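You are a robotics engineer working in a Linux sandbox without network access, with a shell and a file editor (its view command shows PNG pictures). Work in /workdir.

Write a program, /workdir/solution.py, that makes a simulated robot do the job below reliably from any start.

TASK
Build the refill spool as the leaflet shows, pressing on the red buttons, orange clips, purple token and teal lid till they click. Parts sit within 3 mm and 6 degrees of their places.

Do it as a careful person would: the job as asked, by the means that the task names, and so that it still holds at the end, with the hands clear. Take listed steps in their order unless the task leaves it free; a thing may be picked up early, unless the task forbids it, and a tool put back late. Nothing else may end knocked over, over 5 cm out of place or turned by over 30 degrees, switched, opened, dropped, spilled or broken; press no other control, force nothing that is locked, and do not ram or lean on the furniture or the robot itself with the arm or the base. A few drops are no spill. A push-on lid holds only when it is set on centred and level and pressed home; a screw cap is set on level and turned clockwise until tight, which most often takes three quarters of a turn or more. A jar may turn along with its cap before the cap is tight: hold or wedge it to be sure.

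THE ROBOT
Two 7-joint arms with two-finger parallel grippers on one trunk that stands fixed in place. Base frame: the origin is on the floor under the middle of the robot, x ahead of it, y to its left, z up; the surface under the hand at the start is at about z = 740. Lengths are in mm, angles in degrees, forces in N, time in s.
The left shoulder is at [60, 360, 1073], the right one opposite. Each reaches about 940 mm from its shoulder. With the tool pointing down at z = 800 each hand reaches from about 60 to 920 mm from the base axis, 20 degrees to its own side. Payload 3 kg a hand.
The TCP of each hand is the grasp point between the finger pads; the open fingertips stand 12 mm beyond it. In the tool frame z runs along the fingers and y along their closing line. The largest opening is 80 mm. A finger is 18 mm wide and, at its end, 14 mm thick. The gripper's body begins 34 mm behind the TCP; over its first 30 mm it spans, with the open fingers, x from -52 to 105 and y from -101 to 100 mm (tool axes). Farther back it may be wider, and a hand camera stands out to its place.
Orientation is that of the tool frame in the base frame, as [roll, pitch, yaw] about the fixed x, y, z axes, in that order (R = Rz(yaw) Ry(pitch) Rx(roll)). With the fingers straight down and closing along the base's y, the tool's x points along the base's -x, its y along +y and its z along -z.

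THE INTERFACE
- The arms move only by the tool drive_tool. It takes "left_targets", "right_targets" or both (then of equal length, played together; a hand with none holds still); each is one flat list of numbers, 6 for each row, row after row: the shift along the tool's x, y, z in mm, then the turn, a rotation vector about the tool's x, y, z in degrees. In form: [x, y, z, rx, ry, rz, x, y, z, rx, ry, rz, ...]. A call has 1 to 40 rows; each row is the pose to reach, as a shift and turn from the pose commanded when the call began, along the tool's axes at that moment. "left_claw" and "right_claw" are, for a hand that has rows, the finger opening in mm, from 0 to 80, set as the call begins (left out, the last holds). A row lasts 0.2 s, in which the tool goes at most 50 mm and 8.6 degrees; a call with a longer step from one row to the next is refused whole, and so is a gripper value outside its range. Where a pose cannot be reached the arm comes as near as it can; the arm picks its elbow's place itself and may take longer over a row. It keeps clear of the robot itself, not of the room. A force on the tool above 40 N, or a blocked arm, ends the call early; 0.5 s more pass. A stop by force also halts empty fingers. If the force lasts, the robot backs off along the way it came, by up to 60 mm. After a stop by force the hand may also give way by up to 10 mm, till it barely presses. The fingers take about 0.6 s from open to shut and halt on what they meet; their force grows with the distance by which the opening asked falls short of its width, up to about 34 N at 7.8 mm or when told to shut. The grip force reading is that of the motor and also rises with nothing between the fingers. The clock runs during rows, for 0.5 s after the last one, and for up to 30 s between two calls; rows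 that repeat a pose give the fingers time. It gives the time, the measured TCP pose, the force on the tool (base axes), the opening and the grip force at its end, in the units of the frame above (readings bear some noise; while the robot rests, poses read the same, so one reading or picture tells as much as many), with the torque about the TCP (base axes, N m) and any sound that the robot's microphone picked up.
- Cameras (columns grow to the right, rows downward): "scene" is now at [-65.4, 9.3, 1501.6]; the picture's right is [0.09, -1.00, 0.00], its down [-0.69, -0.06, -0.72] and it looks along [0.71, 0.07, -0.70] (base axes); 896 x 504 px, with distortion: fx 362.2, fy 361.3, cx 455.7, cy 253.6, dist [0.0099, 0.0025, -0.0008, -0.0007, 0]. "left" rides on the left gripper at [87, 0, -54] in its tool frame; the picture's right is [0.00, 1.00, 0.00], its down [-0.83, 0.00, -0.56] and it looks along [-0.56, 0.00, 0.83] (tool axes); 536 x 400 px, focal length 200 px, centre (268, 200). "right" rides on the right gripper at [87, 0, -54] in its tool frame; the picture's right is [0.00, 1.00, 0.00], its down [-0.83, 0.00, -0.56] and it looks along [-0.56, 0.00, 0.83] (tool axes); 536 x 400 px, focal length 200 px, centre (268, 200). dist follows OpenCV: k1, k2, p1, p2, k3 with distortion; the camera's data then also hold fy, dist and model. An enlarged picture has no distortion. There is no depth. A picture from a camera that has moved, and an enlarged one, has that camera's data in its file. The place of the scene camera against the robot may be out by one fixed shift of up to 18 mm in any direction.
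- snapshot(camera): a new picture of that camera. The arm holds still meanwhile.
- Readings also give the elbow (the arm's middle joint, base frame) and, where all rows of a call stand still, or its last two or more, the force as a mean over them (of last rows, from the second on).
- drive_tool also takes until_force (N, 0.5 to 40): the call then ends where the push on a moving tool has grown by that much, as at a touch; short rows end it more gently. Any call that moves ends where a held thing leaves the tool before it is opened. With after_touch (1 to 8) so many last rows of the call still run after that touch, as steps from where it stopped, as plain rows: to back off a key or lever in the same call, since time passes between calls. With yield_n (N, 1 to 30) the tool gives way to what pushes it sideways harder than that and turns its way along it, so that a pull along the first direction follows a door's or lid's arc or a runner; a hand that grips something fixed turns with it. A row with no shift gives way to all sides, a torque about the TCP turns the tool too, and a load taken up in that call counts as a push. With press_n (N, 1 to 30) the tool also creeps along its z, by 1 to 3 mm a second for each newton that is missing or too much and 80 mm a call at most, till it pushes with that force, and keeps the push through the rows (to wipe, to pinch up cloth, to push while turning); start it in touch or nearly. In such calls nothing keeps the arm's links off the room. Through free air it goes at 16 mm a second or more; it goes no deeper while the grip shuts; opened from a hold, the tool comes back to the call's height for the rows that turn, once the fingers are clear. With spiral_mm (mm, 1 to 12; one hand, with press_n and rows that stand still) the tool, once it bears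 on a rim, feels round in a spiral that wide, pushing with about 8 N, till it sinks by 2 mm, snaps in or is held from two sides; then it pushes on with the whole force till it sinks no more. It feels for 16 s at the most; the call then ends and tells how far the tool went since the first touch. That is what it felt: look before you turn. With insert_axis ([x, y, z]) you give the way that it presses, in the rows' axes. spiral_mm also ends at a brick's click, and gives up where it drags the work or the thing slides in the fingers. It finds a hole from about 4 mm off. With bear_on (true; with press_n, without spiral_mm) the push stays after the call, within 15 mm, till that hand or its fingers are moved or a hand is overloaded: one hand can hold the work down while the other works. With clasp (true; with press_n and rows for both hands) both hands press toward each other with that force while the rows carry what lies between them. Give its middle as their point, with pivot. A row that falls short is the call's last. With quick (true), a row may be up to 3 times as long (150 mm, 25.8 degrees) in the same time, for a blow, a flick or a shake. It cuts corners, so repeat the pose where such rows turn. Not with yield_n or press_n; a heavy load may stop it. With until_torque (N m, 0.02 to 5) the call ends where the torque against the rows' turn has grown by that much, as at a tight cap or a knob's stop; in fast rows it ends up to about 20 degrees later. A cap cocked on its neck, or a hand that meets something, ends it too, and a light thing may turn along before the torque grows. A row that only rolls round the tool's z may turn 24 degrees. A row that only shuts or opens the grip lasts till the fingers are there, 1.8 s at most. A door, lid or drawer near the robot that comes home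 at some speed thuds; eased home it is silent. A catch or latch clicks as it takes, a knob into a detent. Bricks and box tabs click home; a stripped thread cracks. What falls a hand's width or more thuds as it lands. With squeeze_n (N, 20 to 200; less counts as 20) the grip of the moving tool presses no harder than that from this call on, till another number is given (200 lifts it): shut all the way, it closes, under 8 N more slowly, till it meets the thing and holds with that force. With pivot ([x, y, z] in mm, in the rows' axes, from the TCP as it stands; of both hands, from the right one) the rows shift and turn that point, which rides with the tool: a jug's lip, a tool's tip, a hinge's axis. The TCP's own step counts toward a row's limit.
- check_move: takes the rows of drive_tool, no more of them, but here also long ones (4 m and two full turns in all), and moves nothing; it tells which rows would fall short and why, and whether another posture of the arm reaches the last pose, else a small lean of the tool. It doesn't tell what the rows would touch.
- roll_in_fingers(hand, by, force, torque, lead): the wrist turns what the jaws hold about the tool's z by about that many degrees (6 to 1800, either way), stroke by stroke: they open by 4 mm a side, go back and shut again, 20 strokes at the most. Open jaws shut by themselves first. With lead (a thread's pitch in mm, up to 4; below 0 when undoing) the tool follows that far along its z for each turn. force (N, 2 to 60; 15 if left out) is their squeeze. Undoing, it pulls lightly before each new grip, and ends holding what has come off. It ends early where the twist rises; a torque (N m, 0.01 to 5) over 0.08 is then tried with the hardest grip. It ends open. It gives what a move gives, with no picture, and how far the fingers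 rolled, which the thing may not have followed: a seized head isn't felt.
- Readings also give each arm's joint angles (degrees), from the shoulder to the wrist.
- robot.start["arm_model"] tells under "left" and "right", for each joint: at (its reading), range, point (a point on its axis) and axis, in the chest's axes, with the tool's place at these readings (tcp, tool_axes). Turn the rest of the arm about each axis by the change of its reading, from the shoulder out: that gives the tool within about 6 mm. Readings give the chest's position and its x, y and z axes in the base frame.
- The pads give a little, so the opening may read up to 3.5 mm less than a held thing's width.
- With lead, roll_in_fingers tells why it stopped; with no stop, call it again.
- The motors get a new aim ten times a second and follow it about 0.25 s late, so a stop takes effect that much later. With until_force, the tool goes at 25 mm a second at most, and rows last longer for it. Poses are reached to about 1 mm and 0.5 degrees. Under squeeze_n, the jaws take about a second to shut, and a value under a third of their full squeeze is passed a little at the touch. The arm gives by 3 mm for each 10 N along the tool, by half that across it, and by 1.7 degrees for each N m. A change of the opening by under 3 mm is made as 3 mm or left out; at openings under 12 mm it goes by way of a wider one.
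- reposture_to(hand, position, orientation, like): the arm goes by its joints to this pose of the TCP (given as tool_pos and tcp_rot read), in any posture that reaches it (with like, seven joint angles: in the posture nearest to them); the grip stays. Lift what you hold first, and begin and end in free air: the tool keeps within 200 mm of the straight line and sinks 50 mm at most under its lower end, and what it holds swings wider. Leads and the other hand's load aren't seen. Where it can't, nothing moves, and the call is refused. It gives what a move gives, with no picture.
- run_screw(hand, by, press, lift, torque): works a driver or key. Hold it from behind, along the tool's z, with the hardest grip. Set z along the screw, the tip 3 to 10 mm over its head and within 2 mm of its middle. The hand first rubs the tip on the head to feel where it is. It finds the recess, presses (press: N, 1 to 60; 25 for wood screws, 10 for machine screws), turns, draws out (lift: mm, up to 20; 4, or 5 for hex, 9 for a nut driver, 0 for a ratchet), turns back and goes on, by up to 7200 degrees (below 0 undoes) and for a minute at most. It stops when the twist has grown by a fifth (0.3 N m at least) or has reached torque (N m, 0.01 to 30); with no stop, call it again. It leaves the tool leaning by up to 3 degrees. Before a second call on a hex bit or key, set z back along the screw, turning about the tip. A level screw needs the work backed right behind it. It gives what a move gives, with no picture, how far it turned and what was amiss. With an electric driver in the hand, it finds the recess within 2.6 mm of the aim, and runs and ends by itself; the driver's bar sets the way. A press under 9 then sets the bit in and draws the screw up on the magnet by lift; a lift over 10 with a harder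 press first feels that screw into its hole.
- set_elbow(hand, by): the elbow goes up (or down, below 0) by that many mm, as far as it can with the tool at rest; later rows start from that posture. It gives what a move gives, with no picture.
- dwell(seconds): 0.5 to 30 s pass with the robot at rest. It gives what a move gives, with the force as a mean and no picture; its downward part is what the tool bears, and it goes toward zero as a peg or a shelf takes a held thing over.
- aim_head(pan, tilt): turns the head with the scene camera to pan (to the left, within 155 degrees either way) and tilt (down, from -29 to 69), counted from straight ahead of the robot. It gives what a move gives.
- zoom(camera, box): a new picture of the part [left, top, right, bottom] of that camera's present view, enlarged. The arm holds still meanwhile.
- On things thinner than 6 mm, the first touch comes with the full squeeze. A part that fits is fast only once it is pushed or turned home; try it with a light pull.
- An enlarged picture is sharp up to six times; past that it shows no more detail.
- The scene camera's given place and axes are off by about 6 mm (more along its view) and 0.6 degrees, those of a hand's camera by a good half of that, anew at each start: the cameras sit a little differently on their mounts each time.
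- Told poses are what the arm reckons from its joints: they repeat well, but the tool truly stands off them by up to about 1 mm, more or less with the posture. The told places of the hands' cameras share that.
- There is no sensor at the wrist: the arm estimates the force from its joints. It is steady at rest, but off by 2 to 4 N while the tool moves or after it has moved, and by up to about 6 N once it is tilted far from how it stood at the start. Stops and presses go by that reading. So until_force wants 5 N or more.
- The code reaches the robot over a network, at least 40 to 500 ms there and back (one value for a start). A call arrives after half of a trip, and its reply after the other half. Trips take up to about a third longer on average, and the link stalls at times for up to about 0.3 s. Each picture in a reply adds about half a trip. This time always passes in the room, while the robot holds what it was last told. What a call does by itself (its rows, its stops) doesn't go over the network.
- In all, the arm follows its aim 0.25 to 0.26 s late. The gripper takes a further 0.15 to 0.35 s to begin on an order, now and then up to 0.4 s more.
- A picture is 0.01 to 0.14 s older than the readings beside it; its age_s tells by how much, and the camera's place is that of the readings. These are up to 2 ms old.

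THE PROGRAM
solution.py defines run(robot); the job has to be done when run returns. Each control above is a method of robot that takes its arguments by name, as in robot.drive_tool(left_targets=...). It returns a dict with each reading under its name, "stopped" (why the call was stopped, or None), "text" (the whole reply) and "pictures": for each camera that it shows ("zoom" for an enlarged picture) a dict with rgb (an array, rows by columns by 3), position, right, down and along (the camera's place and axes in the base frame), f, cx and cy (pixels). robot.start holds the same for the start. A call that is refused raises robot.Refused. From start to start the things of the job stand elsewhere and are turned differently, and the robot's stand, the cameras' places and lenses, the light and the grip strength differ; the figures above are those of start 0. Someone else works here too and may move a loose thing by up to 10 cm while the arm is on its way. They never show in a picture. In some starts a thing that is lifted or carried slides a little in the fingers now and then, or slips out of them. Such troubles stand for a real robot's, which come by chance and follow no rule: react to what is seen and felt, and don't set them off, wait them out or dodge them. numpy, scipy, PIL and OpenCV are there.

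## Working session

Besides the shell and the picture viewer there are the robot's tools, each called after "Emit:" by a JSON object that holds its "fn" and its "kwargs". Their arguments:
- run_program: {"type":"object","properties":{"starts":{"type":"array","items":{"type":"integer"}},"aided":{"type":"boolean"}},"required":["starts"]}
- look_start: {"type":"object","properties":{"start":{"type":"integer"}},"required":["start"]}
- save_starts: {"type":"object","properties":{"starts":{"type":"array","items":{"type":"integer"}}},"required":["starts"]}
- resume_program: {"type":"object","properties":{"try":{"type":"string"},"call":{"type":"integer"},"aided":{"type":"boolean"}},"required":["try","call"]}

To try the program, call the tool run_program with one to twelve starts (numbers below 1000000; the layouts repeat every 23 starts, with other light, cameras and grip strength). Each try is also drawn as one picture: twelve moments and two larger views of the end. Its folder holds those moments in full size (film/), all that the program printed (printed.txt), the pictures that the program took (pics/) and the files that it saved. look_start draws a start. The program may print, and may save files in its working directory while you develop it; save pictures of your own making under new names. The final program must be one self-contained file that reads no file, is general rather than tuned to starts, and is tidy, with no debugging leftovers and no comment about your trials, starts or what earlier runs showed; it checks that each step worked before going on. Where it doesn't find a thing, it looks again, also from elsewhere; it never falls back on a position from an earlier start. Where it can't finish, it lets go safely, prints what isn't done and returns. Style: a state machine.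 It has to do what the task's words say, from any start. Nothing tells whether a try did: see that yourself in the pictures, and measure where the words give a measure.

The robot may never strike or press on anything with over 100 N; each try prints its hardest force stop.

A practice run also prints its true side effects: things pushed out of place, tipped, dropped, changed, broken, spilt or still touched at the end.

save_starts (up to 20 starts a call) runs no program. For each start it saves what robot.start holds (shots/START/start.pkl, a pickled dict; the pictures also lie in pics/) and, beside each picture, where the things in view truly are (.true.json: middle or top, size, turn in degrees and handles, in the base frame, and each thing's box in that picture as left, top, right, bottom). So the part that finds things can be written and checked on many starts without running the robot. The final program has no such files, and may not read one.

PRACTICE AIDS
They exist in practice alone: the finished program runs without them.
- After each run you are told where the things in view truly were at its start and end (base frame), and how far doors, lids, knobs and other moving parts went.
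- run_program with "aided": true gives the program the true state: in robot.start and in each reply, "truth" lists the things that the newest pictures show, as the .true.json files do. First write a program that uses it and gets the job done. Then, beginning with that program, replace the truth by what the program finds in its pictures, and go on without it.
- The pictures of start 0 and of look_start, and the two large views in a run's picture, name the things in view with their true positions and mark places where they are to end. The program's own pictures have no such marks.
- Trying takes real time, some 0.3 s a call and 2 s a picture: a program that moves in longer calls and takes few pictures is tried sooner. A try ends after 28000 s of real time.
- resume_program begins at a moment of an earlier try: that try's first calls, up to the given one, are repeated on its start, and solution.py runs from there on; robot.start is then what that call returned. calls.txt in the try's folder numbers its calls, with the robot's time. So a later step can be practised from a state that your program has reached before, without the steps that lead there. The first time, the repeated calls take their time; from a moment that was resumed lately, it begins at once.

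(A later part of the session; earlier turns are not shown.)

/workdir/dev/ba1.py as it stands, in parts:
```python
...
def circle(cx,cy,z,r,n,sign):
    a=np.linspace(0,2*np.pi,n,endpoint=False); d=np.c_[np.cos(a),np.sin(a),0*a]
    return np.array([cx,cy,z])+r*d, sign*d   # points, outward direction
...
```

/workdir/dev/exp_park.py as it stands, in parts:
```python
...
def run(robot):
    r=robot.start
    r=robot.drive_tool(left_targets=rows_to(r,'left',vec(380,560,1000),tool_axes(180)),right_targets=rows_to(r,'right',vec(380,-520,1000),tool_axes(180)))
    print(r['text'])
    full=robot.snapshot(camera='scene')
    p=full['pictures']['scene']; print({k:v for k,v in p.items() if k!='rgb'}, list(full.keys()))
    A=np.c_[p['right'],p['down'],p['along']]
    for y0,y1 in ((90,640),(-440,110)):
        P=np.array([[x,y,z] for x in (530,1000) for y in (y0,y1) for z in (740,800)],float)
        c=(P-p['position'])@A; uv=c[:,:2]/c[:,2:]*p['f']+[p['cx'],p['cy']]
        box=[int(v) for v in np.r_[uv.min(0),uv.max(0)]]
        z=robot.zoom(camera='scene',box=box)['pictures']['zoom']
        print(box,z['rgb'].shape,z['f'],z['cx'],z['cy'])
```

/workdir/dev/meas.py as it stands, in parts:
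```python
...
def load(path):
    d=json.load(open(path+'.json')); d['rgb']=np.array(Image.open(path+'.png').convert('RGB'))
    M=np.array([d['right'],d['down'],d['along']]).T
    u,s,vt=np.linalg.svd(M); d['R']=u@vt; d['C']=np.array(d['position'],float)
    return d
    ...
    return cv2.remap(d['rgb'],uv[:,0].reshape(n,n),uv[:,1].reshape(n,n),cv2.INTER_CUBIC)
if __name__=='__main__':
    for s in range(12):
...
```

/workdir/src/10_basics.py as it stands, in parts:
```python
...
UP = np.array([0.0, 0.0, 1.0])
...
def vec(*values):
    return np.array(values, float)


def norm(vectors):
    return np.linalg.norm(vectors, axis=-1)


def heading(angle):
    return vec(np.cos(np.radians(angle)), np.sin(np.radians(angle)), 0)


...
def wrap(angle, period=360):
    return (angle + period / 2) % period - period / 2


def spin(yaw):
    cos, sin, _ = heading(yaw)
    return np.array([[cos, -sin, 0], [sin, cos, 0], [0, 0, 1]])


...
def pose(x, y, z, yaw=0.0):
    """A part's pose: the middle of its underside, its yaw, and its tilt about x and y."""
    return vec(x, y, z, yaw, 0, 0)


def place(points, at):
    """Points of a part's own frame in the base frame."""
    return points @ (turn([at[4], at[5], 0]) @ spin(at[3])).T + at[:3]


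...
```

View /workdir/pics/m1.png

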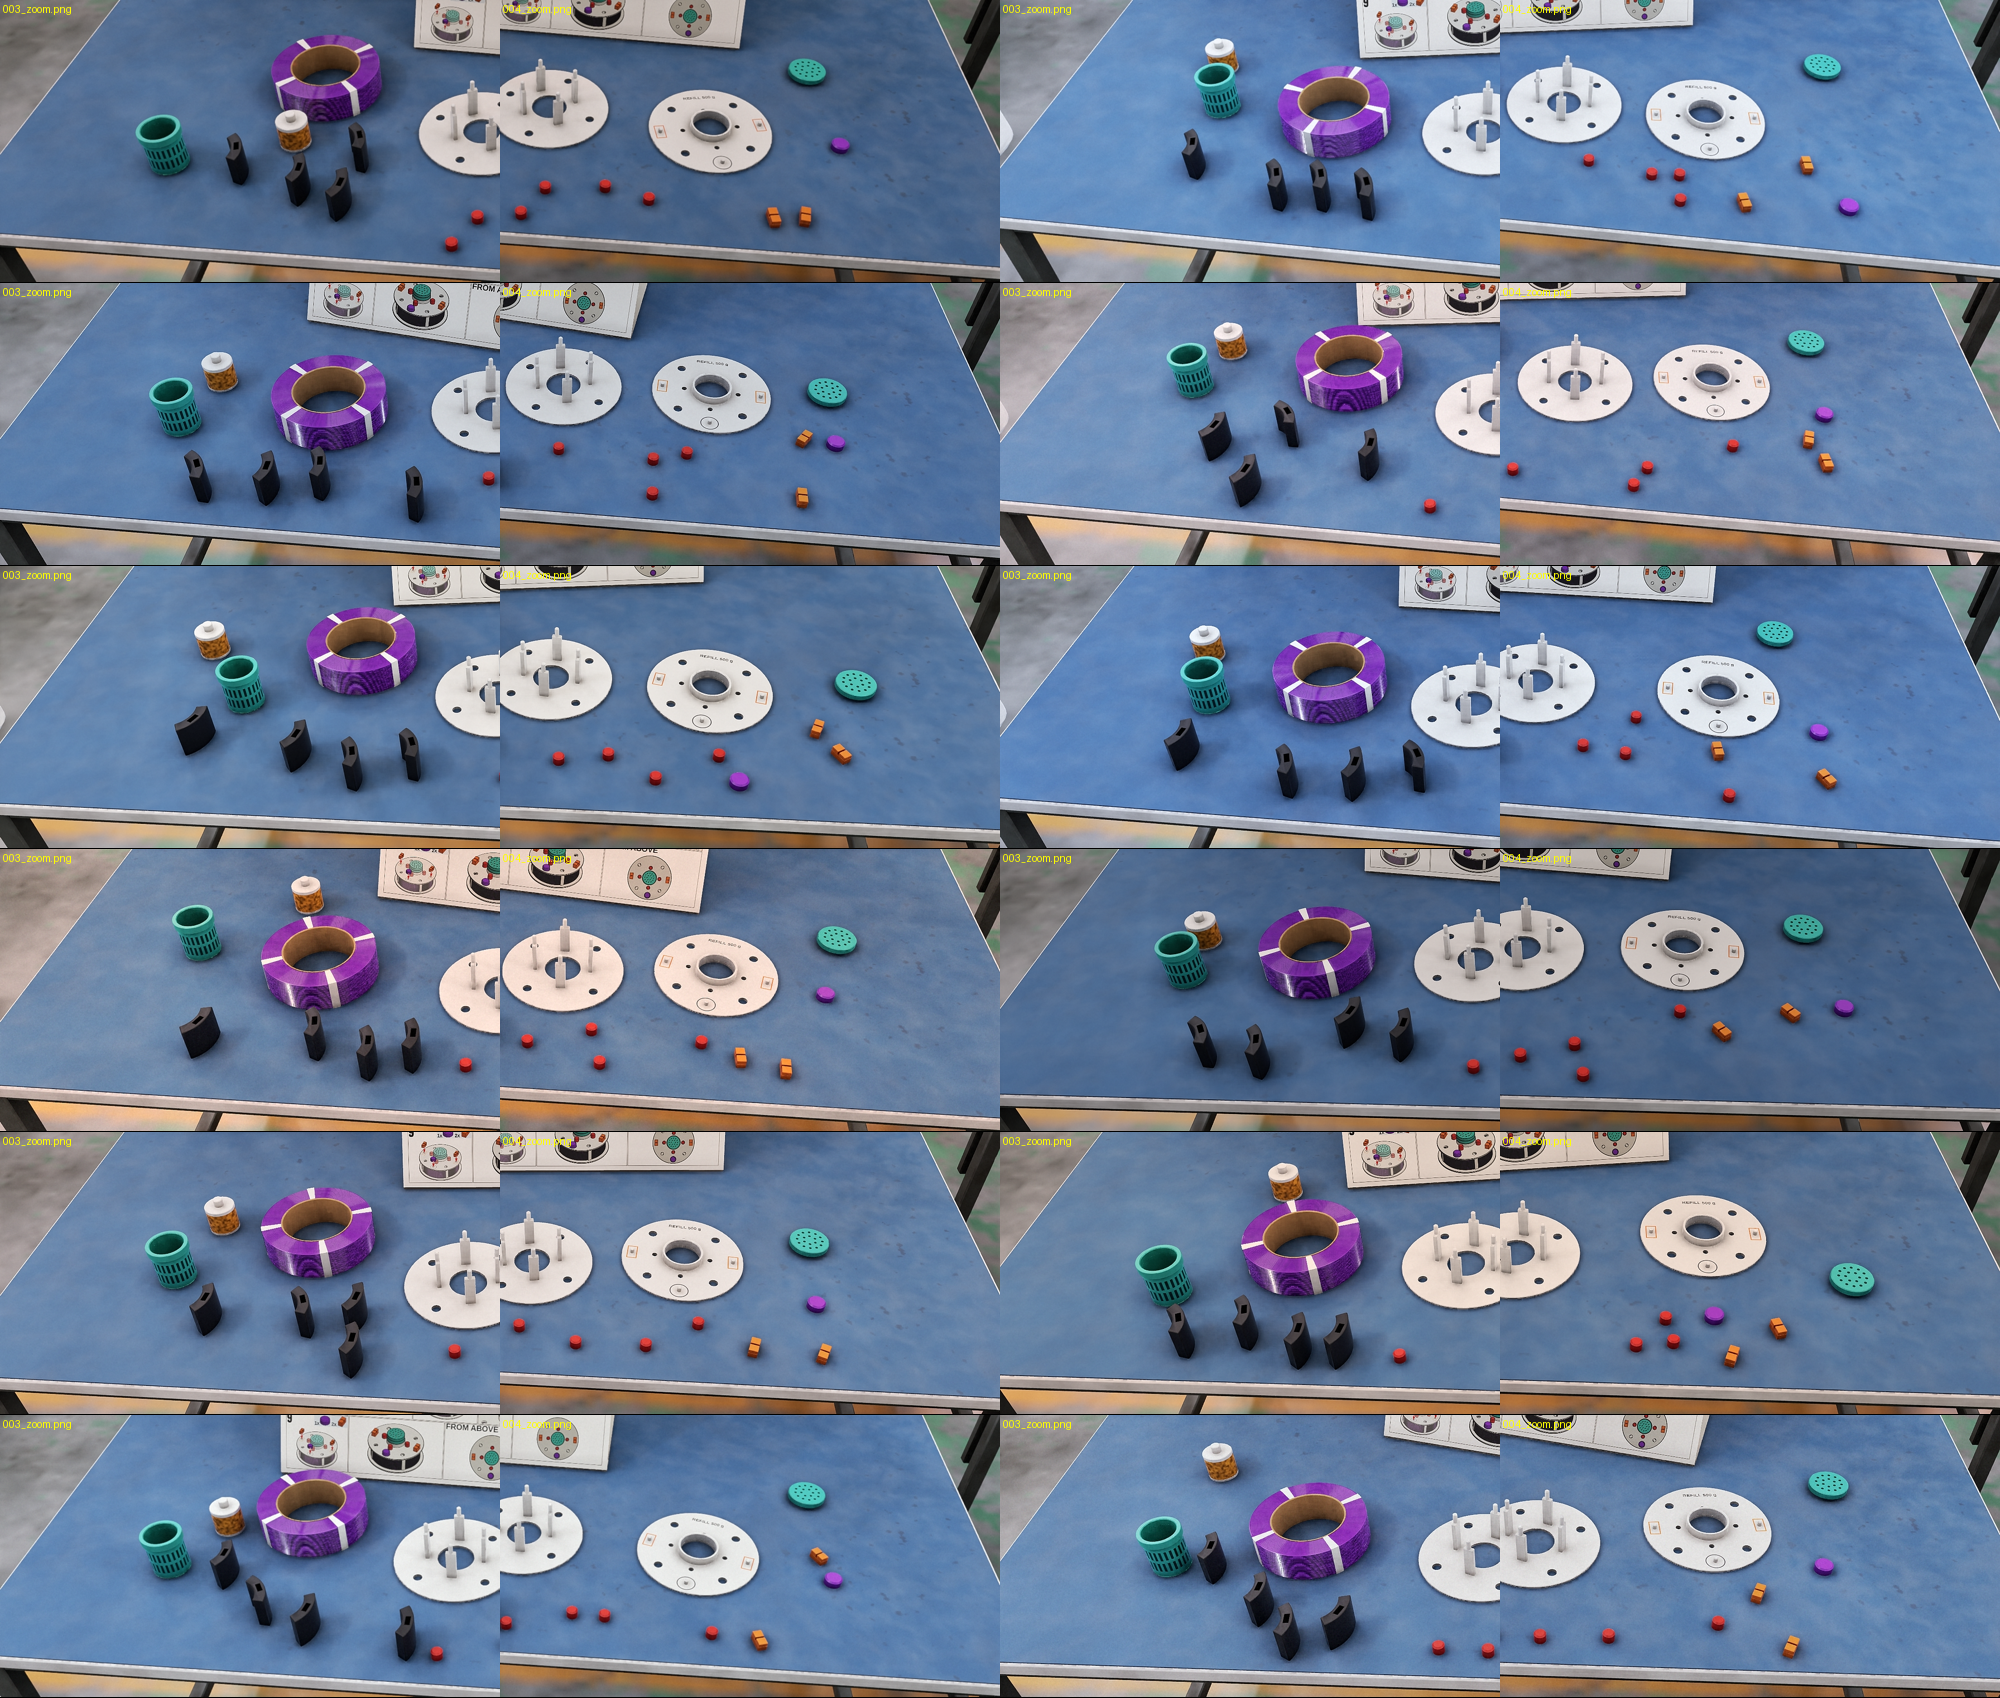

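```bash
cd /workdir; python3 - <<'EOF'
import numpy as np, cv2, json
# colour statistics of scene tiles
for k in range(12):
    out=[]
    im=np.hstack([cv2.imread(f'runs/007_start{k}/pics/00{j}_zoom.png')[...,::-1] for j in (3,4)]).astype(np.float32)
    im=cv2.GaussianBlur(im,(0,0),1)[60:420]
    hsv=cv2.cvtColor(im/255,cv2.COLOR_RGB2HSV); H,S,V=hsv.transpose(2,0,1)
    blue=(abs(H-212)<15)&(S>.3)
    t=np.median(im[blue],0)
    def st(m): return np.round(np.median(im[m],0)).astype(int).tolist()
    def hs(m): return np.round(np.percentile(H[m],[5,50,95])).astype(int).tolist()
    white=(S<.2)&(V>.6); dark=(V<.22)&(S<.5); dark[:,:200]=False; dark[:,1500:]=False
    warm=((H<50)|(H>340))&(S>.6)
    Hs=(H[warm]+180)%360-180
    print(k,'table',t.round().tolist(),hs(blue),'white',st(white),'dark',st(dark),'teal',hs((abs(H-168)<20)&(S>.5)),'purple',hs((abs(H-275)<25)&(S>.5)),'warm',np.histogram(Hs,np.arange(-12,45,4))[0].tolist())
EOF
```

```text
0 table [73.0, 99.0, 134.0] [214, 215, 216] white [210, 200, 196] dark [24, 27, 34] teal [168, 175, 185] purple [270, 280, 284] warm [105, 212, 778, 820, 2, 49, 128, 316, 361, 3981, 1304, 0, 0, 0]
1 table [94.0, 136.0, 187.0] [212, 213, 217] white [218, 221, 228] dark [29, 29, 36] teal [176, 181, 187] purple [261, 273, 276] warm [87, 349, 496, 273, 0, 25, 99, 258, 82, 113, 589, 422, 1, 0]
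2 table [79.0, 111.0, 156.0] [213, 215, 217] white [198, 201, 205] dark [24, 23, 28] teal [172, 179, 186] purple [263, 275, 278] warm [88, 248, 847, 548, 0, 8, 98, 343, 124, 251, 1761, 10, 0, 0]
3 table [100.0, 132.0, 176.0] [213, 215, 218] white [225, 215, 216] dark [17, 19, 29] teal [172, 179, 186] purple [268, 280, 284] warm [95, 242, 700, 700, 2, 35, 142, 246, 148, 787, 1446, 4, 0, 0]
4 table [87.0, 118.0, 157.0] [212, 214, 216] white [226, 221, 217] dark [15, 17, 24] teal [168, 175, 184] purple [269, 280, 283] warm [73, 157, 628, 725, 0, 7, 99, 464, 135, 875, 1644, 1, 0, 0]
5 table [85.0, 122.0, 175.0] [214, 215, 217] white [216, 221, 228] dark [23, 26, 32] teal [177, 180, 187] purple [261, 271, 274] warm [83, 273, 721, 241, 0, 12, 121, 427, 134, 187, 1346, 26, 1, 0]
6 table [100.0, 123.0, 156.0] [212, 215, 218] white [236, 212, 200] dark [20, 21, 28] teal [167, 173, 182] purple [276, 288, 295] warm [108, 164, 738, 1021, 11, 21, 131, 351, 752, 4805, 358, 1, 1, 0]
7 table [70.0, 96.0, 132.0] [214, 215, 216] white [200, 192, 188] dark [18, 21, 26] teal [169, 176, 185] purple [267, 278, 281] warm [101, 212, 874, 942, 0, 29, 151, 603, 171, 3480, 921, 27, 8, 1]
8 table [98.0, 126.0, 162.0] [213, 214, 217] white [227, 217, 212] dark [19, 21, 29] teal [168, 175, 185] purple [272, 283, 289] warm [71, 185, 741, 926, 0, 16, 61, 296, 139, 2467, 940, 0, 0, 0]
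9 table [91.0, 117.0, 151.0] [212, 214, 217] white [230, 213, 201] dark [17, 19, 26] teal [167, 172, 184] purple [272, 285, 290] warm [69, 155, 660, 887, 0, 17, 181, 417, 156, 4556, 234, 0, 0, 0]
10 table [92.0, 127.0, 172.0] [212, 214, 216] white [220, 219, 217] dark [21, 25, 30] teal [169, 177, 186] purple [267, 277, 280] warm [77, 186, 595, 600, 0, 24, 100, 469, 230, 529, 1288, 0, 0, 0]
11 table [97.0, 129.0, 170.0] [212, 214, 217] white [221, 220, 220] dark [18, 20, 29] teal [171, 177, 186] purple [270, 281, 283] warm [65, 165, 591, 897, 0, 1, 27, 185, 88, 382, 1430, 307, 0, 0]
```

```bash
cd /workdir && sed -i '/^from scipy.optimize/d' src/10_basics.py && cat >> src/10_basics.py <<'EOF'
def adjust(misses, values, prior, spread, scale):
    """Robust least squares: the values, within about spread of prior, that miss the least."""
    free = np.flatnonzero(spread)
    pull = 1 / np.asarray(spread, float)[free] ** 2
    values = values.copy()
    for _ in range(4):
        miss = misses(values)
        slope = np.column_stack([(misses(values + step) - miss) * 1e3
                                 for step in np.eye(len(values))[free] / 1e3])
        weighted = slope.T / (scale ** 2 + miss ** 2)
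        values[free] -= np.linalg.solve(weighted @ slope + np.diag(pull),
                                        weighted @ miss + pull * (values - prior)[free])
    return values


EOF
cat > src/20_parts.py <<'EOF'
# ---------------------------------------------------------------- the parts

# Weights of red, green and blue under which an edge of that colour is a step of about 1.
TINTS = {
    "white": vec(1, 0, 0) / 60,
    "dark": vec(0, 0, -1) / 30,
    "black": vec(-1, -1, -1) / 60,
    "red": vec(2, -1, -1) / 80,
    "orange": vec(1, 0, -1) / 40,
    "teal": vec(-1, 4, -3) / 90,
    "purple": vec(1, -2, 1) / 60,
}
QUARTERS = (0, 90, 180, 270)
DIAGONALS = (45, 135, 225, 315)
ALL_ROUND = tuple(range(0, 360, 15))


def ring(radius, z=0.0, count=48):
    return np.array([radius * heading(a) + z * UP for a in np.arange(count) * 360 / count])


def turned(*profile):
    return np.vstack([ring(radius, z) for radius, z in profile])


def block(xs, ys, zs):
    return np.array(list(product(xs, ys, zs)), float)


def mark(tint, points, outward, hole):
    """Rows of a point on a level edge, the way in which its tint falls there, and the tint."""
    return np.c_[points, -outward if hole else outward, np.tile(TINTS[tint], (len(points), 1))]


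def round_mark(tint, radius, centre, count, hole=False):
    return mark(tint, ring(radius, 0, count) + centre, ring(1, 0, count), hole)


def box_mark(tint, length, width, centre, yaw=0.0, hole=False):
    outward = np.repeat(ring(1, 0, 4), 6, axis=0)
    along = np.cross(UP, outward) * np.tile(np.linspace(-0.75, 0.75, 6), 4)[:, None]
    points = (outward + along) * (length / 2, width / 2, 0)
    return mark(tint, points @ spin(yaw).T + centre, outward @ spin(yaw).T, hole)


@dataclass(frozen=True)
class Grip:
    """A way to hold a part, in its own frame; the fingers close square to yaw."""
    yaw: float
    width: float
    tips: float
    x: float = 0.0
    y: float = 0.0


def wall_grips(angles, radius, width, tips):
    return [Grip(angle + side, width, tips, *(radius * heading(angle))[:2])
            for angle in angles for side in (-90, 90)]


@dataclass(eq=False)
class Kind:
    name: str
    colours: tuple
    solids: list              # convex pieces, as their corners
    columns: list             # (x, y, radius, top) of upright cylinders that cover it
    grips: list
    entry: float              # height over its seat at which it meets what guides it
    outline: str = None       # tint of its outline, where that is sharp
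    marks: list = field(default_factory=list)
    symmetry: float = 0       # turn after which it looks the same; 0 if it is round
    release: float = 0        # height over its seat at which the fingers have to let go
    clicks: bool = False

    def __post_init__(self):
        corners = np.vstack(self.solids)
        self.height = corners[:, 2].max()
        self.radius = norm(corners[:, :2]).max()
        self.marks = np.vstack([np.empty((0, 9)), *self.marks])


def stave_piece(first, last):
    return np.array([radius * heading(angle) + (-40, 0, z) for radius in (33, 47)
                     for angle in np.linspace(first, last, 3) for z in (0, 45.8)])


PLATE = turned((88, 0), (88, 3))
PLATE_MARKS = [round_mark("white", 87.9, 2.45 * UP, 96)] + [
    round_mark("white", 6.1, 66 * heading(a) + 3 * UP, 16, hole=True) for a in DIAGONALS]
BETWEEN_PINS = [angle + off for angle in DIAGONALS for off in (0, -15, 15)]

BASE = Kind(
    "post flange", ("white",),
    solids=[PLATE] + [block((37, 43), (-7, 7), (3, 62)) @ spin(a) for a in QUARTERS],
    columns=[(0, 0, 88, 3)] + [(*(40 * heading(a))[:2], 7, 62) for a in QUARTERS],
    marks=PLATE_MARKS + [round_mark("white", 25.75, 3 * UP, 24, hole=True)],
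    grips=wall_grips(QUARTERS, 40, 6, 28), symmetry=90, entry=0)
STAVE = Kind(
    "hub stave", ("dark",), outline="dark",
    solids=[stave_piece(a, a + 14.2) for a in np.arange(5) * 14.2 - 35.5],
    columns=[(*(40 * heading(a) - (40, 0, 0))[:2], 7.5, 46) for a in range(-28, 29, 8)],
    marks=[box_mark("black", 6.6, 14.6, 46 * UP)] * 2,
    grips=[Grip(side, 15, 24, -0.6) for side in (-90, 90)], symmetry=360, entry=59)
COIL = Kind(
    "refill coil", ("purple", "white"), outline="purple",
    solids=[turned((77.6, 0), (77.6, 44))], columns=[(0, 0, 78, 44)],
    marks=[round_mark("purple", 50, 44 * UP, 96, hole=True)] + [
        box_mark("white", 26, 8, 64 * heading(a) + 44 * UP, a)[np.r_[6:12, 18:24]]
        for a in DIAGONALS],
    grips=wall_grips(BETWEEN_PINS, 62.7, 30.5, 26), symmetry=90, entry=46, release=22)
COLLAR = Kind(
    "collar flange", ("white",),
    solids=[PLATE, turned((29, 3), (29, 16))], columns=[(0, 0, 88, 3), (0, 0, 29, 16)],
    marks=PLATE_MARKS + [
        round_mark("white", 3.4, 40 * heading(a) + 3 * UP, 8, hole=True) for a in QUARTERS] + [
        box_mark("orange", 15.5, 27, vec(x, 0, 3)) for x in (-73, 73)] + [
        box_mark("orange", 13.5, 25, vec(x, 0, 3), hole=True) for x in (-73, 73)] + [
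        round_mark("white", 13, vec(0, -70, 3), 16, hole=True),
        round_mark("white", 12, vec(0, -70, 3), 16)],
    grips=[Grip(a, 58, 5) for a in BETWEEN_PINS], symmetry=360, entry=13)
BUTTON = Kind(
    "lock button", ("red",), outline="red",
    solids=[turned((7.5, 0), (7.5, 11), (5.5, 13))], columns=[(0, 0, 7.5, 13)],
    grips=[Grip(a, 15, 2.5) for a in ALL_ROUND], entry=10, clicks=True)
SLEEVE = Kind(
    "drier sleeve", ("teal",), outline="teal",
    solids=[turned((25.2, 0), (25.2, 53)), turned((28, 53), (28, 61.3), (27.3, 62))],
    columns=[(0, 0, 28, 62)],
    grips=[Grip(a, 56, 48) for a in ALL_ROUND], entry=52.5)
CARTRIDGE = Kind(
    "silica gel cartridge", ("orange", "white"), outline="orange",
    solids=[turned((21.5, 0), (21.5, 41), (20.8, 41.7)), turned((7, 41), (7, 52), (6, 53))],
    columns=[(0, 0, 21.5, 42), (0, 0, 7, 53)],
    grips=[Grip(a, 14, 43.5) for a in ALL_ROUND], entry=59, release=17)
LID = Kind(
    "vented lid", ("teal",), outline="teal",
    solids=[turned((28, 5), (28, 12), (27, 13))], columns=[(0, 0, 28, 13)],
    marks=[round_mark("teal", 1.9, 9 * heading(a) + 13 * UP, 6, hole=True)
           for a in range(0, 360, 60)],
    grips=[Grip(a, 56, 5.5) for a in ALL_ROUND], symmetry=60, entry=5, clicks=True)
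TOKEN = Kind(
    "purple token", ("purple",), outline="purple",
    solids=[turned((11, 0), (11, 9), (10, 10))], columns=[(0, 0, 11, 10)],
    grips=[Grip(a, 22, 2.5) for a in ALL_ROUND], entry=6, clicks=True)
CLIP = Kind(
    "strand clip", ("orange",), outline="red",
    solids=[block((-5.8, 5.8), (-11.8, 11.8), (0.2, 12.8))],
    columns=[(0, y, 7.5, 13) for y in (-6, 0, 6)],
    grips=[Grip(a, 12 if a % 180 else 24, 2.5) for a in QUARTERS],
    symmetry=180, entry=6, clicks=True)

# The leaflet's steps: each kind with its seats, in the frame of the post flange.
LEAFLET = [
    (STAVE, [pose(*(40 * heading(a))[:2], 3, a) for a in QUARTERS]),
    (COIL, [pose(0, 0, 3)]),
    (COLLAR, [pose(0, 0, 49)]),
    (BUTTON, [pose(*(40 * heading(a))[:2], 52) for a in QUARTERS]),
    (SLEEVE, [pose(0, 0, 12.5)]),
    (CARTRIDGE, [pose(0, 0, 15.5)]),
    (LID, [pose(0, 0, 69.5)]),
    (TOKEN, [pose(0, -70, 52)]),
    (CLIP, [pose(-73, 0, 52), pose(73, 0, 52)]),
]


@dataclass(eq=False)
class Part:
    kind: Kind
    at: np.ndarray

    def solids(self):
        return [place(solid, self.at) for solid in self.kind.solids]

    def columns(self):
        own = np.array(self.kind.columns, float)
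        tops = place(own[:, [0, 1, 3]], self.at)
        return np.c_[tops[:, :2], own[:, 2], tops[:, 2]]


EOF
cat > src/30_vision.py <<'EOF'
# ---------------------------------------------------------------- seeing

HUES = {"table": (213, 14), "red": (0, 11), "orange": (27, 14), "teal": (176, 18),
        "purple": (279, 26)}


class View:
    """A picture and its camera. Pixels that are known to show something else can be hidden."""

    def __init__(self, rgb, position, axes, focal, centre):
        self.rgb = cv2.GaussianBlur(rgb.astype(np.float32), (0, 0), 0.9)
        self.position, self.axes, self.focal, self.centre = position, axes, focal, centre
        self.clear = np.ones(rgb.shape[:2], np.uint8)
        self.masks = {}

    def project(self, points):
        seen = (points - self.position) @ self.axes
        return self.focal * seen[..., :2] / np.maximum(seen[..., 2:], 5) + self.centre

    def on_level(self, pixels, z):
        rays = np.c_[(pixels - self.centre) / self.focal, np.ones(len(pixels))] @ self.axes.T
        return self.position + rays * ((z - self.position[2]) / np.minimum(rays[:, 2:], -1e-3))

    def pixels_per_mm(self, point):
        return self.focal / norm(point - self.position)

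    def hide(self, solids, margin=1):
        for solid in solids:
            hull = cv2.convexHull(np.round(self.project(solid)).astype(np.int32))
            cv2.fillConvexPoly(self.clear, hull, 0)
            cv2.polylines(self.clear, [hull], True, 0, 2 * margin + 1)

    def mask(self, *colours):
        if not self.masks:
            hue, saturation, value = cv2.split(cv2.cvtColor(self.rgb / 255, cv2.COLOR_RGB2HSV))
            vivid = (saturation > 0.28) & (saturation * value > 0.07)
            self.masks = {name: vivid & (abs(wrap(hue - middle)) < half)
                          for name, (middle, half) in HUES.items()}
            self.masks["white"] = ~vivid & (value > 0.42)
            self.masks["dark"] = ~vivid & (value < 0.36)
        return np.any([self.masks[colour] for colour in colours], axis=0).astype(np.uint8)


def lookup(image, pixels):
    """The image's values at an array of rows by columns by (u, v); 0 outside the picture."""
    how = cv2.INTER_NEAREST if image.dtype == np.uint8 else cv2.INTER_LINEAR
    return cv2.remap(image, pixels.astype(np.float32), None, how)


def silhouette(view, kind, at, count):
    """Points of the part's own frame along its outline in the view, and the outward normals."""
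    rims = []
    for solid in kind.solids:
        pixels = view.project(place(solid, at))
        order = cv2.convexHull(pixels.astype(np.float32), returnPoints=False)[:, 0]
        order = np.append(order, order[0])
        sides = np.diff(pixels[order], axis=0)
        normals = sides[:, ::-1] * (1, -1) / np.maximum(norm(sides), 1e-6)[:, None]
        rims.append((solid[order], pixels[order], normals, np.r_[0, np.cumsum(norm(sides))]))
    spacing = max(rim[3][-1] for rim in rims) / count
    points, outward = [], []
    for corners, _, normals, run in rims:
        stations = np.arange(spacing / 2, run[-1], spacing)
        own = np.column_stack([np.interp(stations, run, axis) for axis in corners.T])
        normal = normals[np.searchsorted(run, stations) - 1]
        beyond = view.project(place(own, at)) + 0.5 * normal
        free = np.ones(len(own), bool)
        for _, pixels, walls, _ in rims:
            free &= (beyond @ walls.T - (pixels[:-1] * walls).sum(1)).max(1) > 0
        points.append(own[free])
        outward.append(normal[free])
    return np.vstack(points), np.vstack(outward)


def edges(view, kind, at):
    """The part's edges in the view: points of its own frame, normals in the picture, tints."""
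    points, outward, tints = np.split(kind.marks, 3, axis=1)
    along = view.project(place(points + 0.01 * np.cross(UP, outward), at))
    along -= view.project(place(points, at))
    normals = along[:, ::-1] * (-1, 1) / np.maximum(norm(along), 1e-9)[:, None]
    if kind.outline:
        rim, rim_normals = silhouette(view, kind, at, 90)
        points, normals = np.vstack([points, rim]), np.vstack([normals, rim_normals])
        tints = np.vstack([tints, np.tile(TINTS[kind.outline], (len(rim), 1))])
    return points, normals, tints


def edge_scores(view, kind, at, shifts, step):
    """How well the part's edges show in the view, for each of the shifts from this pose."""
    points, normals, tints = edges(view, kind, at)
    pixels = view.project(place(points, at) + shifts[:, None])
    aside = normals * max(1.2, 0.8 * step * view.pixels_per_mm(at[:3]))
    inner, outer = pixels - aside, pixels + aside
    rise = ((lookup(view.rgb, inner) - lookup(view.rgb, outer)) * tints).sum(2)
    return share(np.clip(rise, 0, 1), lookup(view.clear, inner) & lookup(view.clear, outer))


def patch_scores(view, kind, at, shifts, step):
    """How well the part's outline bounds its colours against the table, for each shift."""
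    points, normals = silhouette(view, kind, at, 40)
    pixels = view.project(place(points, at) + shifts[:, None])
    aside = normals * max(1.5, 0.8 * step * view.pixels_per_mm(at[:3]))
    inner, outer = pixels - aside, pixels + aside
    fits = lookup(view.mask(*kind.colours), inner) & lookup(view.mask("table"), outer)
    return share(fits, lookup(view.clear, inner) & lookup(view.clear, outer))


def share(good, clear):
    """The good share of the samples in each row, where a hidden one counts a quarter."""
    return (good * clear).sum(-1) / (0.25 + 0.75 * clear).sum(-1)


def search(view, kind, around, reach, step, turns=(0,), scores=edge_scores):
    """The best score and pose on a grid of shifts and turns."""
    line = np.arange(-(reach // step), reach // step + 1) * step
    shifts = block(line, line, [0])
    best = 0, around
    for yaw in turns:
        at = around + pose(0, 0, 0, yaw)
        score = scores(view, kind, at, shifts, step)
        if score.max() > best[0]:
            best = score.max(), at + pose(*shifts[score.argmax()])
    return best


class Match:
    """Where the edges of a part show in a view, looked for within reach pixels of a pose."""

    def __init__(self, view, kind, at, reach):
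        points, normals, tints = edges(view, kind, at)
        pixels = view.project(place(points, at))
        offsets = np.arange(-np.ceil(reach) - 2, np.ceil(reach) + 3)
        path = pixels[:, None] + normals[:, None] * offsets[:, None]
        level = (lookup(view.rgb, path) * tints[:, None]).sum(2)
        fall = level[:, :-2] - level[:, 2:]
        peaks = (fall[:, 1:-1] >= fall[:, :-2]) & (fall[:, 1:-1] > fall[:, 2:])
        nearness = np.exp(-0.5 * (offsets[2:-2] / reach) ** 2)
        index = (peaks * fall[:, 1:-1] * nearness).argmax(1)
        row = np.arange(len(points))
        before, peak, after = (fall[row, index + k] for k in range(3))
        offset = offsets[index + 2] + (after - before) / np.maximum(
            2 * (2 * peak - before - after), 1e-6)
        self.view = view
        self.clear = lookup(view.clear, path).all(1)
        self.good = self.clear & peaks[row, index] & (peak > 0.2)
        self.points, self.normals = points[self.good], normals[self.good]
        self.pixels = (pixels + normals * offset[:, None])[self.good]

    def misses(self, at):
        return ((self.view.project(place(self.points, at)) - self.pixels) * self.normals).sum(1)

    def quality(self, at):
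        near = self.good.copy()
        near[near] = abs(self.misses(at)) < max(1, 0.4 * self.view.pixels_per_mm(at[:3]))
        return share(near, self.clear)


def refine(view, kind, at, slack, spread, prior=None):
    """The pose that fits the edges best, starting up to slack mm off, and the fit's quality."""
    prior = at if prior is None else prior
    spread = np.array(spread, float) * (1, 1, 1, kind.symmetry > 0, 1, 1)
    scale = view.pixels_per_mm(at[:3])
    for reach in (slack, slack / 2, slack / 4, 0.4, 0.4):
        reach = max(reach * scale, 2)
        match = Match(view, kind, at, reach)
        at = adjust(match.misses, at, prior, spread, reach / 4)
    return match.quality(at), at


UPRIGHT = (10, 10, 0, 20, 0, 0)


def is_round(kind):
    return kind not in (STAVE, CLIP)


def orient(view, kind, at):
    """The best fit near a place, whichever way the part is turned."""
    if not kind.symmetry:
        return refine(view, kind, at, 3, UPRIGHT)
    if is_round(kind):
        at = refine(view, kind, at, 3, (10, 10, 0, 0, 0, 0))[1]
        period = min(kind.symmetry, 90)
        at = search(view, kind, at, 0, 1.5, np.arange(-period / 2, period / 2, 2))[1]
        starts = [at + pose(0, 0, 0, yaw) for yaw in np.arange(0, kind.symmetry, period)]
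    else:
        starts = [search(view, kind, at + pose(0, 0, 0, yaw), 8, 2, range(-18, 19, 6))[1]
                  for yaw in np.arange(0, kind.symmetry, 180)]
    return max((refine(view, kind, start, 2.5, UPRIGHT) for start in starts), key=lambda fit: fit[0])


def detect(view, kind, count, table, area):
    """Up to count parts of a kind that stand on the table in the area, the likeliest first."""
    cell, step = 60, 3
    turns = (0,) if is_round(kind) else range(0, kind.symmetry, 15)
    rows, columns = np.nonzero(view.mask(kind.colours[0]) & view.clear)
    spots = view.on_level(np.c_[columns, rows], table + kind.height / 2)[:, :2]
    spots = spots[((spots > area[0]) & (spots < area[1])).all(1)]
    cells, sizes = np.unique(np.round(spots / cell) * cell, axis=0, return_counts=True)
    cells = [pose(*spot, table) for spot, size in zip(cells, sizes)
             if size > 25 * view.pixels_per_mm(vec(*spot, table)) ** 2]

    def best_in(spot):
        return search(view, kind, spot, 0.7 * cell, step, turns, patch_scores)

    best, found = [best_in(spot) for spot in cells], []
    while best and len(found) < count:
        score, at = max(best, key=lambda fit: fit[0])
        if score < 0.45:
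            break
        quality, fitted = orient(view, kind, at)
        found.append((quality, Part(kind, fitted)))
        view.hide(Part(kind, at).solids() + found[-1][1].solids())
        best = [best_in(spot) if norm((fit[1] - at)[:2]) < 2 * kind.radius + cell else fit
                for spot, fit in zip(cells, best)]
    return found


EOF
cat > dev/lib.py <<'EOF'
import glob, json, pickle, time, sys
SRC=sorted(glob.glob('/workdir/src/*.py'))
def load_src(upto='99'):
    return '\n'.join(open(f).read() for f in SRC if f.split('/')[-1][:2]<=upto)
def pic(path):
    import cv2, numpy as np
    d=json.load(open(path[:-4]+'.json')); d={k:(np.array(v) if isinstance(v,list) else v) for k,v in d.items()}
    d['rgb']=cv2.imread(path)[...,::-1].copy(); return d
def truth(k):
    s={}
    for cam in ('scene','left','right'):
        for t in json.load(open(f'/workdir/shots/{k}/pics/000_{cam}.true.json'))['things']: s[(t['name'],tuple(t['centre']))]=t
    return list(s.values())
EOF
cat > dev/t_scene.py <<'EOF'
exec(open('/workdir/dev/lib.py').read()); exec(load_src('30'))
def mosaic(tiles):
    focal=max(t['f'] for t in tiles)
    low=np.min([(-vec(t['cx'],t['cy']))/t['f'] for t in tiles],0); high=np.max([(t['rgb'].shape[1::-1]-vec(t['cx'],t['cy']))/t['f'] for t in tiles],0)
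    size=np.ceil((high-low)*focal).astype(int); centre=-low*focal-.5
    rgb=np.zeros((size[1],size[0],3),np.uint8)
    for t in tiles:
        k=focal/t['f']; sh=centre-k*(vec(t['cx'],t['cy'])-.5)
        cv2.warpAffine(t['rgb'],np.c_[k*np.eye(2),sh],tuple(size),rgb,borderMode=cv2.BORDER_TRANSPARENT)
    t=tiles[0]
    return View(rgb,np.array(t['position']),np.c_[t['right'],t['down'],t['along']],focal,centre)
def draw(view,parts,k=1):
    im=cv2.resize(view.rgb.clip(0,255).astype(np.uint8),None,fx=k,fy=k,interpolation=cv2.INTER_CUBIC)
    for p in parts:
        P,_,_=edges(view,p.kind,p.at)
        for u,v in (view.project(place(P,p.at))+.5)*k-.5: cv2.circle(im,(int(round(u)),int(round(v))),0 if k<2 else 1,(255,255,0) if p.kind.colours[0]!='white' else (255,0,0),-1)
    return im
if __name__=='__main__':
  for k in map(int,sys.argv[1:]):
    v=mosaic([pic(f'/workdir/runs/007_start{k}/pics/00{j}_zoom.png') for j in (3,4)])
    T=truth(k); t0=time.time(); parts=[]; out=[]
    for kind,n in [(BASE,2),(COIL,1),(SLEEVE,1),(LID,1),(CARTRIDGE,1),(BUTTON,4),(TOKEN,1),(CLIP,2),(STAVE,4)]:
        t1=time.time()
        f=detect(v,kind,n+1,740,((520,-450),(1020,650)))
        s=''
        for q,p in f:
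            parts.append(p)
            c=[t for t in T if t['name']==kind.name or 'flange' in t['name'] and kind is BASE]
            s+=' q%.2f'%q
            if c:
                t=min(c,key=lambda t:norm(t['centre'][:2]-p.at[:2])); d=p.at[:2]-t['centre'][:2]
                s+='(%.0f,%.0f,%.0f)'%(*d,wrap(p.at[3]-t['yaw'],kind.symmetry) if kind.symmetry else 0)
        out.append(kind.name.split()[-1][:5]+('' if len(f)==n else '!!!')+s)
    print(k,'%.1fs'%(time.time()-t0),' | '.join(out))
    cv2.imwrite(f'/workdir/pics/s{k}.png',draw(v,parts)[...,::-1])
EOF
python3 dev/t_scene.py 0 1 2 3 4 5 6 7 8 9 10 11
```

```text
0 8.4s flang q0.39(6,-0,0) q0.36(6,4,0) | coil q0.54(6,7,0) | sleev q0.94(3,10,0) | lid q0.79(8,-2,-0) | cartr q0.78(8,10,0) | butto q1.00(3,2,0) q1.00(2,4,0) q1.00(3,3,0) q1.00(3,4,0) | token q0.57 | clip q1.00(3,-1,-0) q1.00(3,-2,0) | stave q1.00(6,4,0) q1.00(4,5,0) q0.98(3,4,-1) q0.99(2,4,-1)
1 9.7s flang q0.30(13,-17,-1) q0.40(13,-13,0) | coil q0.47(15,-11,-0) | sleev q0.83(14,-8,0) | lid q0.58(18,-24,-1) | cartr q0.86(18,-7,0) | butto q1.00(11,-16,0) q1.00(12,-14,0) q1.00(11,-16,0) q1.00(11,-17,0) | token!!! q0.53 q0.00 | clip q1.00(10,-18,0) q1.00(12,-20,0) | stave!!! q0.99(13,-12,-0) q1.00(12,-13,-1) q1.00(13,-12,-0)
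2 10.0s flang q0.40(14,-3,0) q0.35(15,-0,0) | coil q0.48(15,1,0) | sleev q0.91(15,6,0) | lid q0.98(14,-6,-0) | cartr q0.68(21,7,0) | butto q1.00(11,-3,0) q1.00(12,-2,0) q1.00(11,-3,0) q1.00(12,-1,0) | token q0.51 | clip q1.00(11,-4,1) q1.00(12,-6,-0) | stave q1.00(14,1,-1) q0.96(12,-1,-0) q0.99(13,-3,-1) q0.98(12,-1,-1)
3 8.1s flang q0.34(22,-3,1) q0.32(24,-4,1) | coil q0.44(22,4,1) | sleev q0.92(20,6,0) | lid q0.72(31,-9,-0) | cartr q0.73(23,7,0) | butto q1.00(-14,12,0) q1.00(18,-2,0) q1.00(23,-7,0) q1.00(20,-5,0) | token!!! q0.51 q0.00 | clip q1.00(23,-10,1) q1.00(24,-9,1) | stave q1.00(19,-3,0) q0.97(21,0,1) q0.94(16,-1,-1) q0.97(16,0,-1)
4 9.7s flang q0.88(8,-9,-0) q0.65(9,-9,-0) | coil q0.68(6,-8,0) | sleev q0.98(6,-8,0) | lid q1.00(9,-11,0) | cartr q0.75(6,-9,0) | butto q1.00(8,-9,0) q1.00(7,-8,0) q1.00(8,-9,0) q1.00(7,-8,0) | token q0.56 | clip q1.00(8,-11,0) q1.00(9,-10,-1) | stave q1.00(8,-10,-0) q1.00(5,-10,-1) q1.00(6,-10,-1) q1.00(8,-10,-1)
5 7.1s flang q0.52(-7,-6,-1) q0.66(-3,-8,-1) | coil q0.61(-3,-10,-1) | sleev q0.76(2,-9,0) | lid q0.98(-12,-5,-0) | cartr q0.82(-1,-12,0) | butto q1.00(-5,-6,0) q1.00(-4,-5,0) q1.00(-4,-5,0) q1.00(-4,-3,0) | token q0.70 | clip q1.00(-8,-3,-1) q1.00(-6,-4,-1) | stave q1.00(-1,-9,-1) q0.99(2,-10,-1) q0.42(-8,-19,4) q0.44(-3,-1,-180)
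6 5.7s flang q0.58(3,-12,0) q0.47(2,-14,-1) | coil q0.64(1,-10,-0) | sleev q0.97(2,-10,0) | lid q0.96(4,-19,-1) | cartr q0.79(2,-12,0) | butto q1.00(1,-11,0) q1.00(1,-11,0) q1.00(1,-14,0) q1.00(1,-12,0) | token q0.52 | clip q1.00(1,-14,0) q1.00(1,-15,1) | stave q1.00(1,-13,-0) q0.97(2,-12,0) q0.98(-0,-11,-2) q1.00(2,-13,-0)
7 9.7s flang q0.49(12,11,1) q0.41(14,8,1) | coil q0.51(9,12,1) | sleev q0.92(7,14,0) | lid q1.00(17,5,0) | cartr q0.66(9,14,0) | butto q1.00(9,10,0) q1.00(9,9,0) q1.00(9,8,0) q1.00(12,8,0) | token q0.54 | clip q1.00(13,5,-0) q1.00(12,7,-0) | stave q0.99(7,9,1) q1.00(7,10,1) q0.99(7,8,-0) q0.99(8,7,0)
8 8.0s flang q0.79(-2,7,1) q0.91(-6,8,1) | coil q0.69(-13,7,1) | sleev q0.81(-16,4,0) | lid q1.00(2,6,1) | cartr q0.64(-17,6,0) | butto q1.00(-4,6,0) q1.00(-3,5,0) q1.00(-6,7,0) q1.00(-2,6,0) | token q0.57 | clip q1.00(2,4,-1) q1.00(-0,4,2) | stave q1.00(-14,1,1) q0.88(-9,2,1) q1.00(-10,3,1) q0.96(-10,4,0)
9 10.1s flang!!! q0.38(12,13,-1) q0.37(15,11,-1) q0.02(12,18,-33) | coil!!! q0.39(13,25,-0) q0.14(14,19,-13) | sleev!!! q0.55(15,28,0) q0.26(-10,-803,0) | lid!!! | cartr q0.83(19,26,0) | butto q1.00(7,10,0) q1.00(9,9,0) q1.00(8,16,0) q1.00(8,9,0) | token q0.49 | clip q1.00(8,6,1) q1.00(7,7,-0) | stave q0.80(8,17,-2) q0.78(11,19,-2) q0.79(8,16,-2) q0.79(11,23,-1)
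10 6.3s flang q0.67(-7,2,1) q0.71(-5,4,1) | coil q0.57(-13,-2,0) | sleev q0.74(-13,-4,0) | lid q0.83(-7,7,1) | cartr q0.54(-13,-4,0) | butto q1.00(-4,4,0) q1.00(-5,2,0) q1.00(-5,3,0) q1.00(-6,2,0) | token q0.76 | clip q1.00(-4,4,0) q0.99(-5,6,1) | stave q0.97(-8,-4,1) q0.98(-6,-2,1) q0.94(-8,-4,-0) q0.94(-10,-6,1)
11 7.9s flang!!! q0.28(11,4,3) q0.20(10,10,-23) q0.30(13,2,1) | coil!!! q0.32(7,13,-0) q0.00(8,19,-35) | sleev q0.50(6,19,0) | lid q0.63(20,-8,0) | cartr q0.75(16,22,0) | butto q1.00(4,5,0) q1.00(8,-2,0) q1.00(5,2,0) q1.00(4,7,0) | token q0.41 | clip q0.99(10,-4,-1) q0.98(7,-5,-2) | stave q0.71(3,9,-2) q0.75(4,9,-1) q0.47(-6,3,9) q0.78(7,15,-2)
```

```bash
cd /workdir && cat > dev/t_mask.py <<'EOF'
exec(open('/workdir/dev/t_scene.py').read().split("if __name__")[0])
ims=[]
for k in (1,5,9):
    v=mosaic([pic(f'/workdir/runs/007_start{k}/pics/00{j}_zoom.png') for j in (3,4)])
    v.mask('red'); im=np.zeros(v.rgb.shape,np.uint8)+np.uint8([255,0,255])
    for n,c in dict(table=(0,0,200),red=(255,0,0),orange=(255,160,0),teal=(0,255,200),purple=(130,0,200),white=(255,255,255),dark=(0,0,0)).items(): im[v.masks[n]]=c
    ims.append(np.hstack([v.rgb.astype(np.uint8)[:500,200:1000],im[:500,200:1000]]))
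    m=(v.rgb.max(2)<80); m[:,:250]=0; m[:,800:]=0; m[450:]=0
    x=v.rgb[m]; print(k,np.percentile(x.max(1),[10,50,90]),np.percentile(x.max(1)-x.min(1),[10,50,90]))
cv2.imwrite('pics/m1.png',np.vstack(ims)[...,::-1])
EOF
python3 dev/t_mask.py
```

```text
1 [25.84989853 47.55502319 75.00683136] [ 8.6488121  19.02919769 47.30687866]
5 [21.48021393 45.63883972 75.26531219] [10.31057777 17.99800682 43.59336929]
9 [18.36679382 51.90660858 76.09102325] [ 4.83374519 13.69817924 48.54199066]
```

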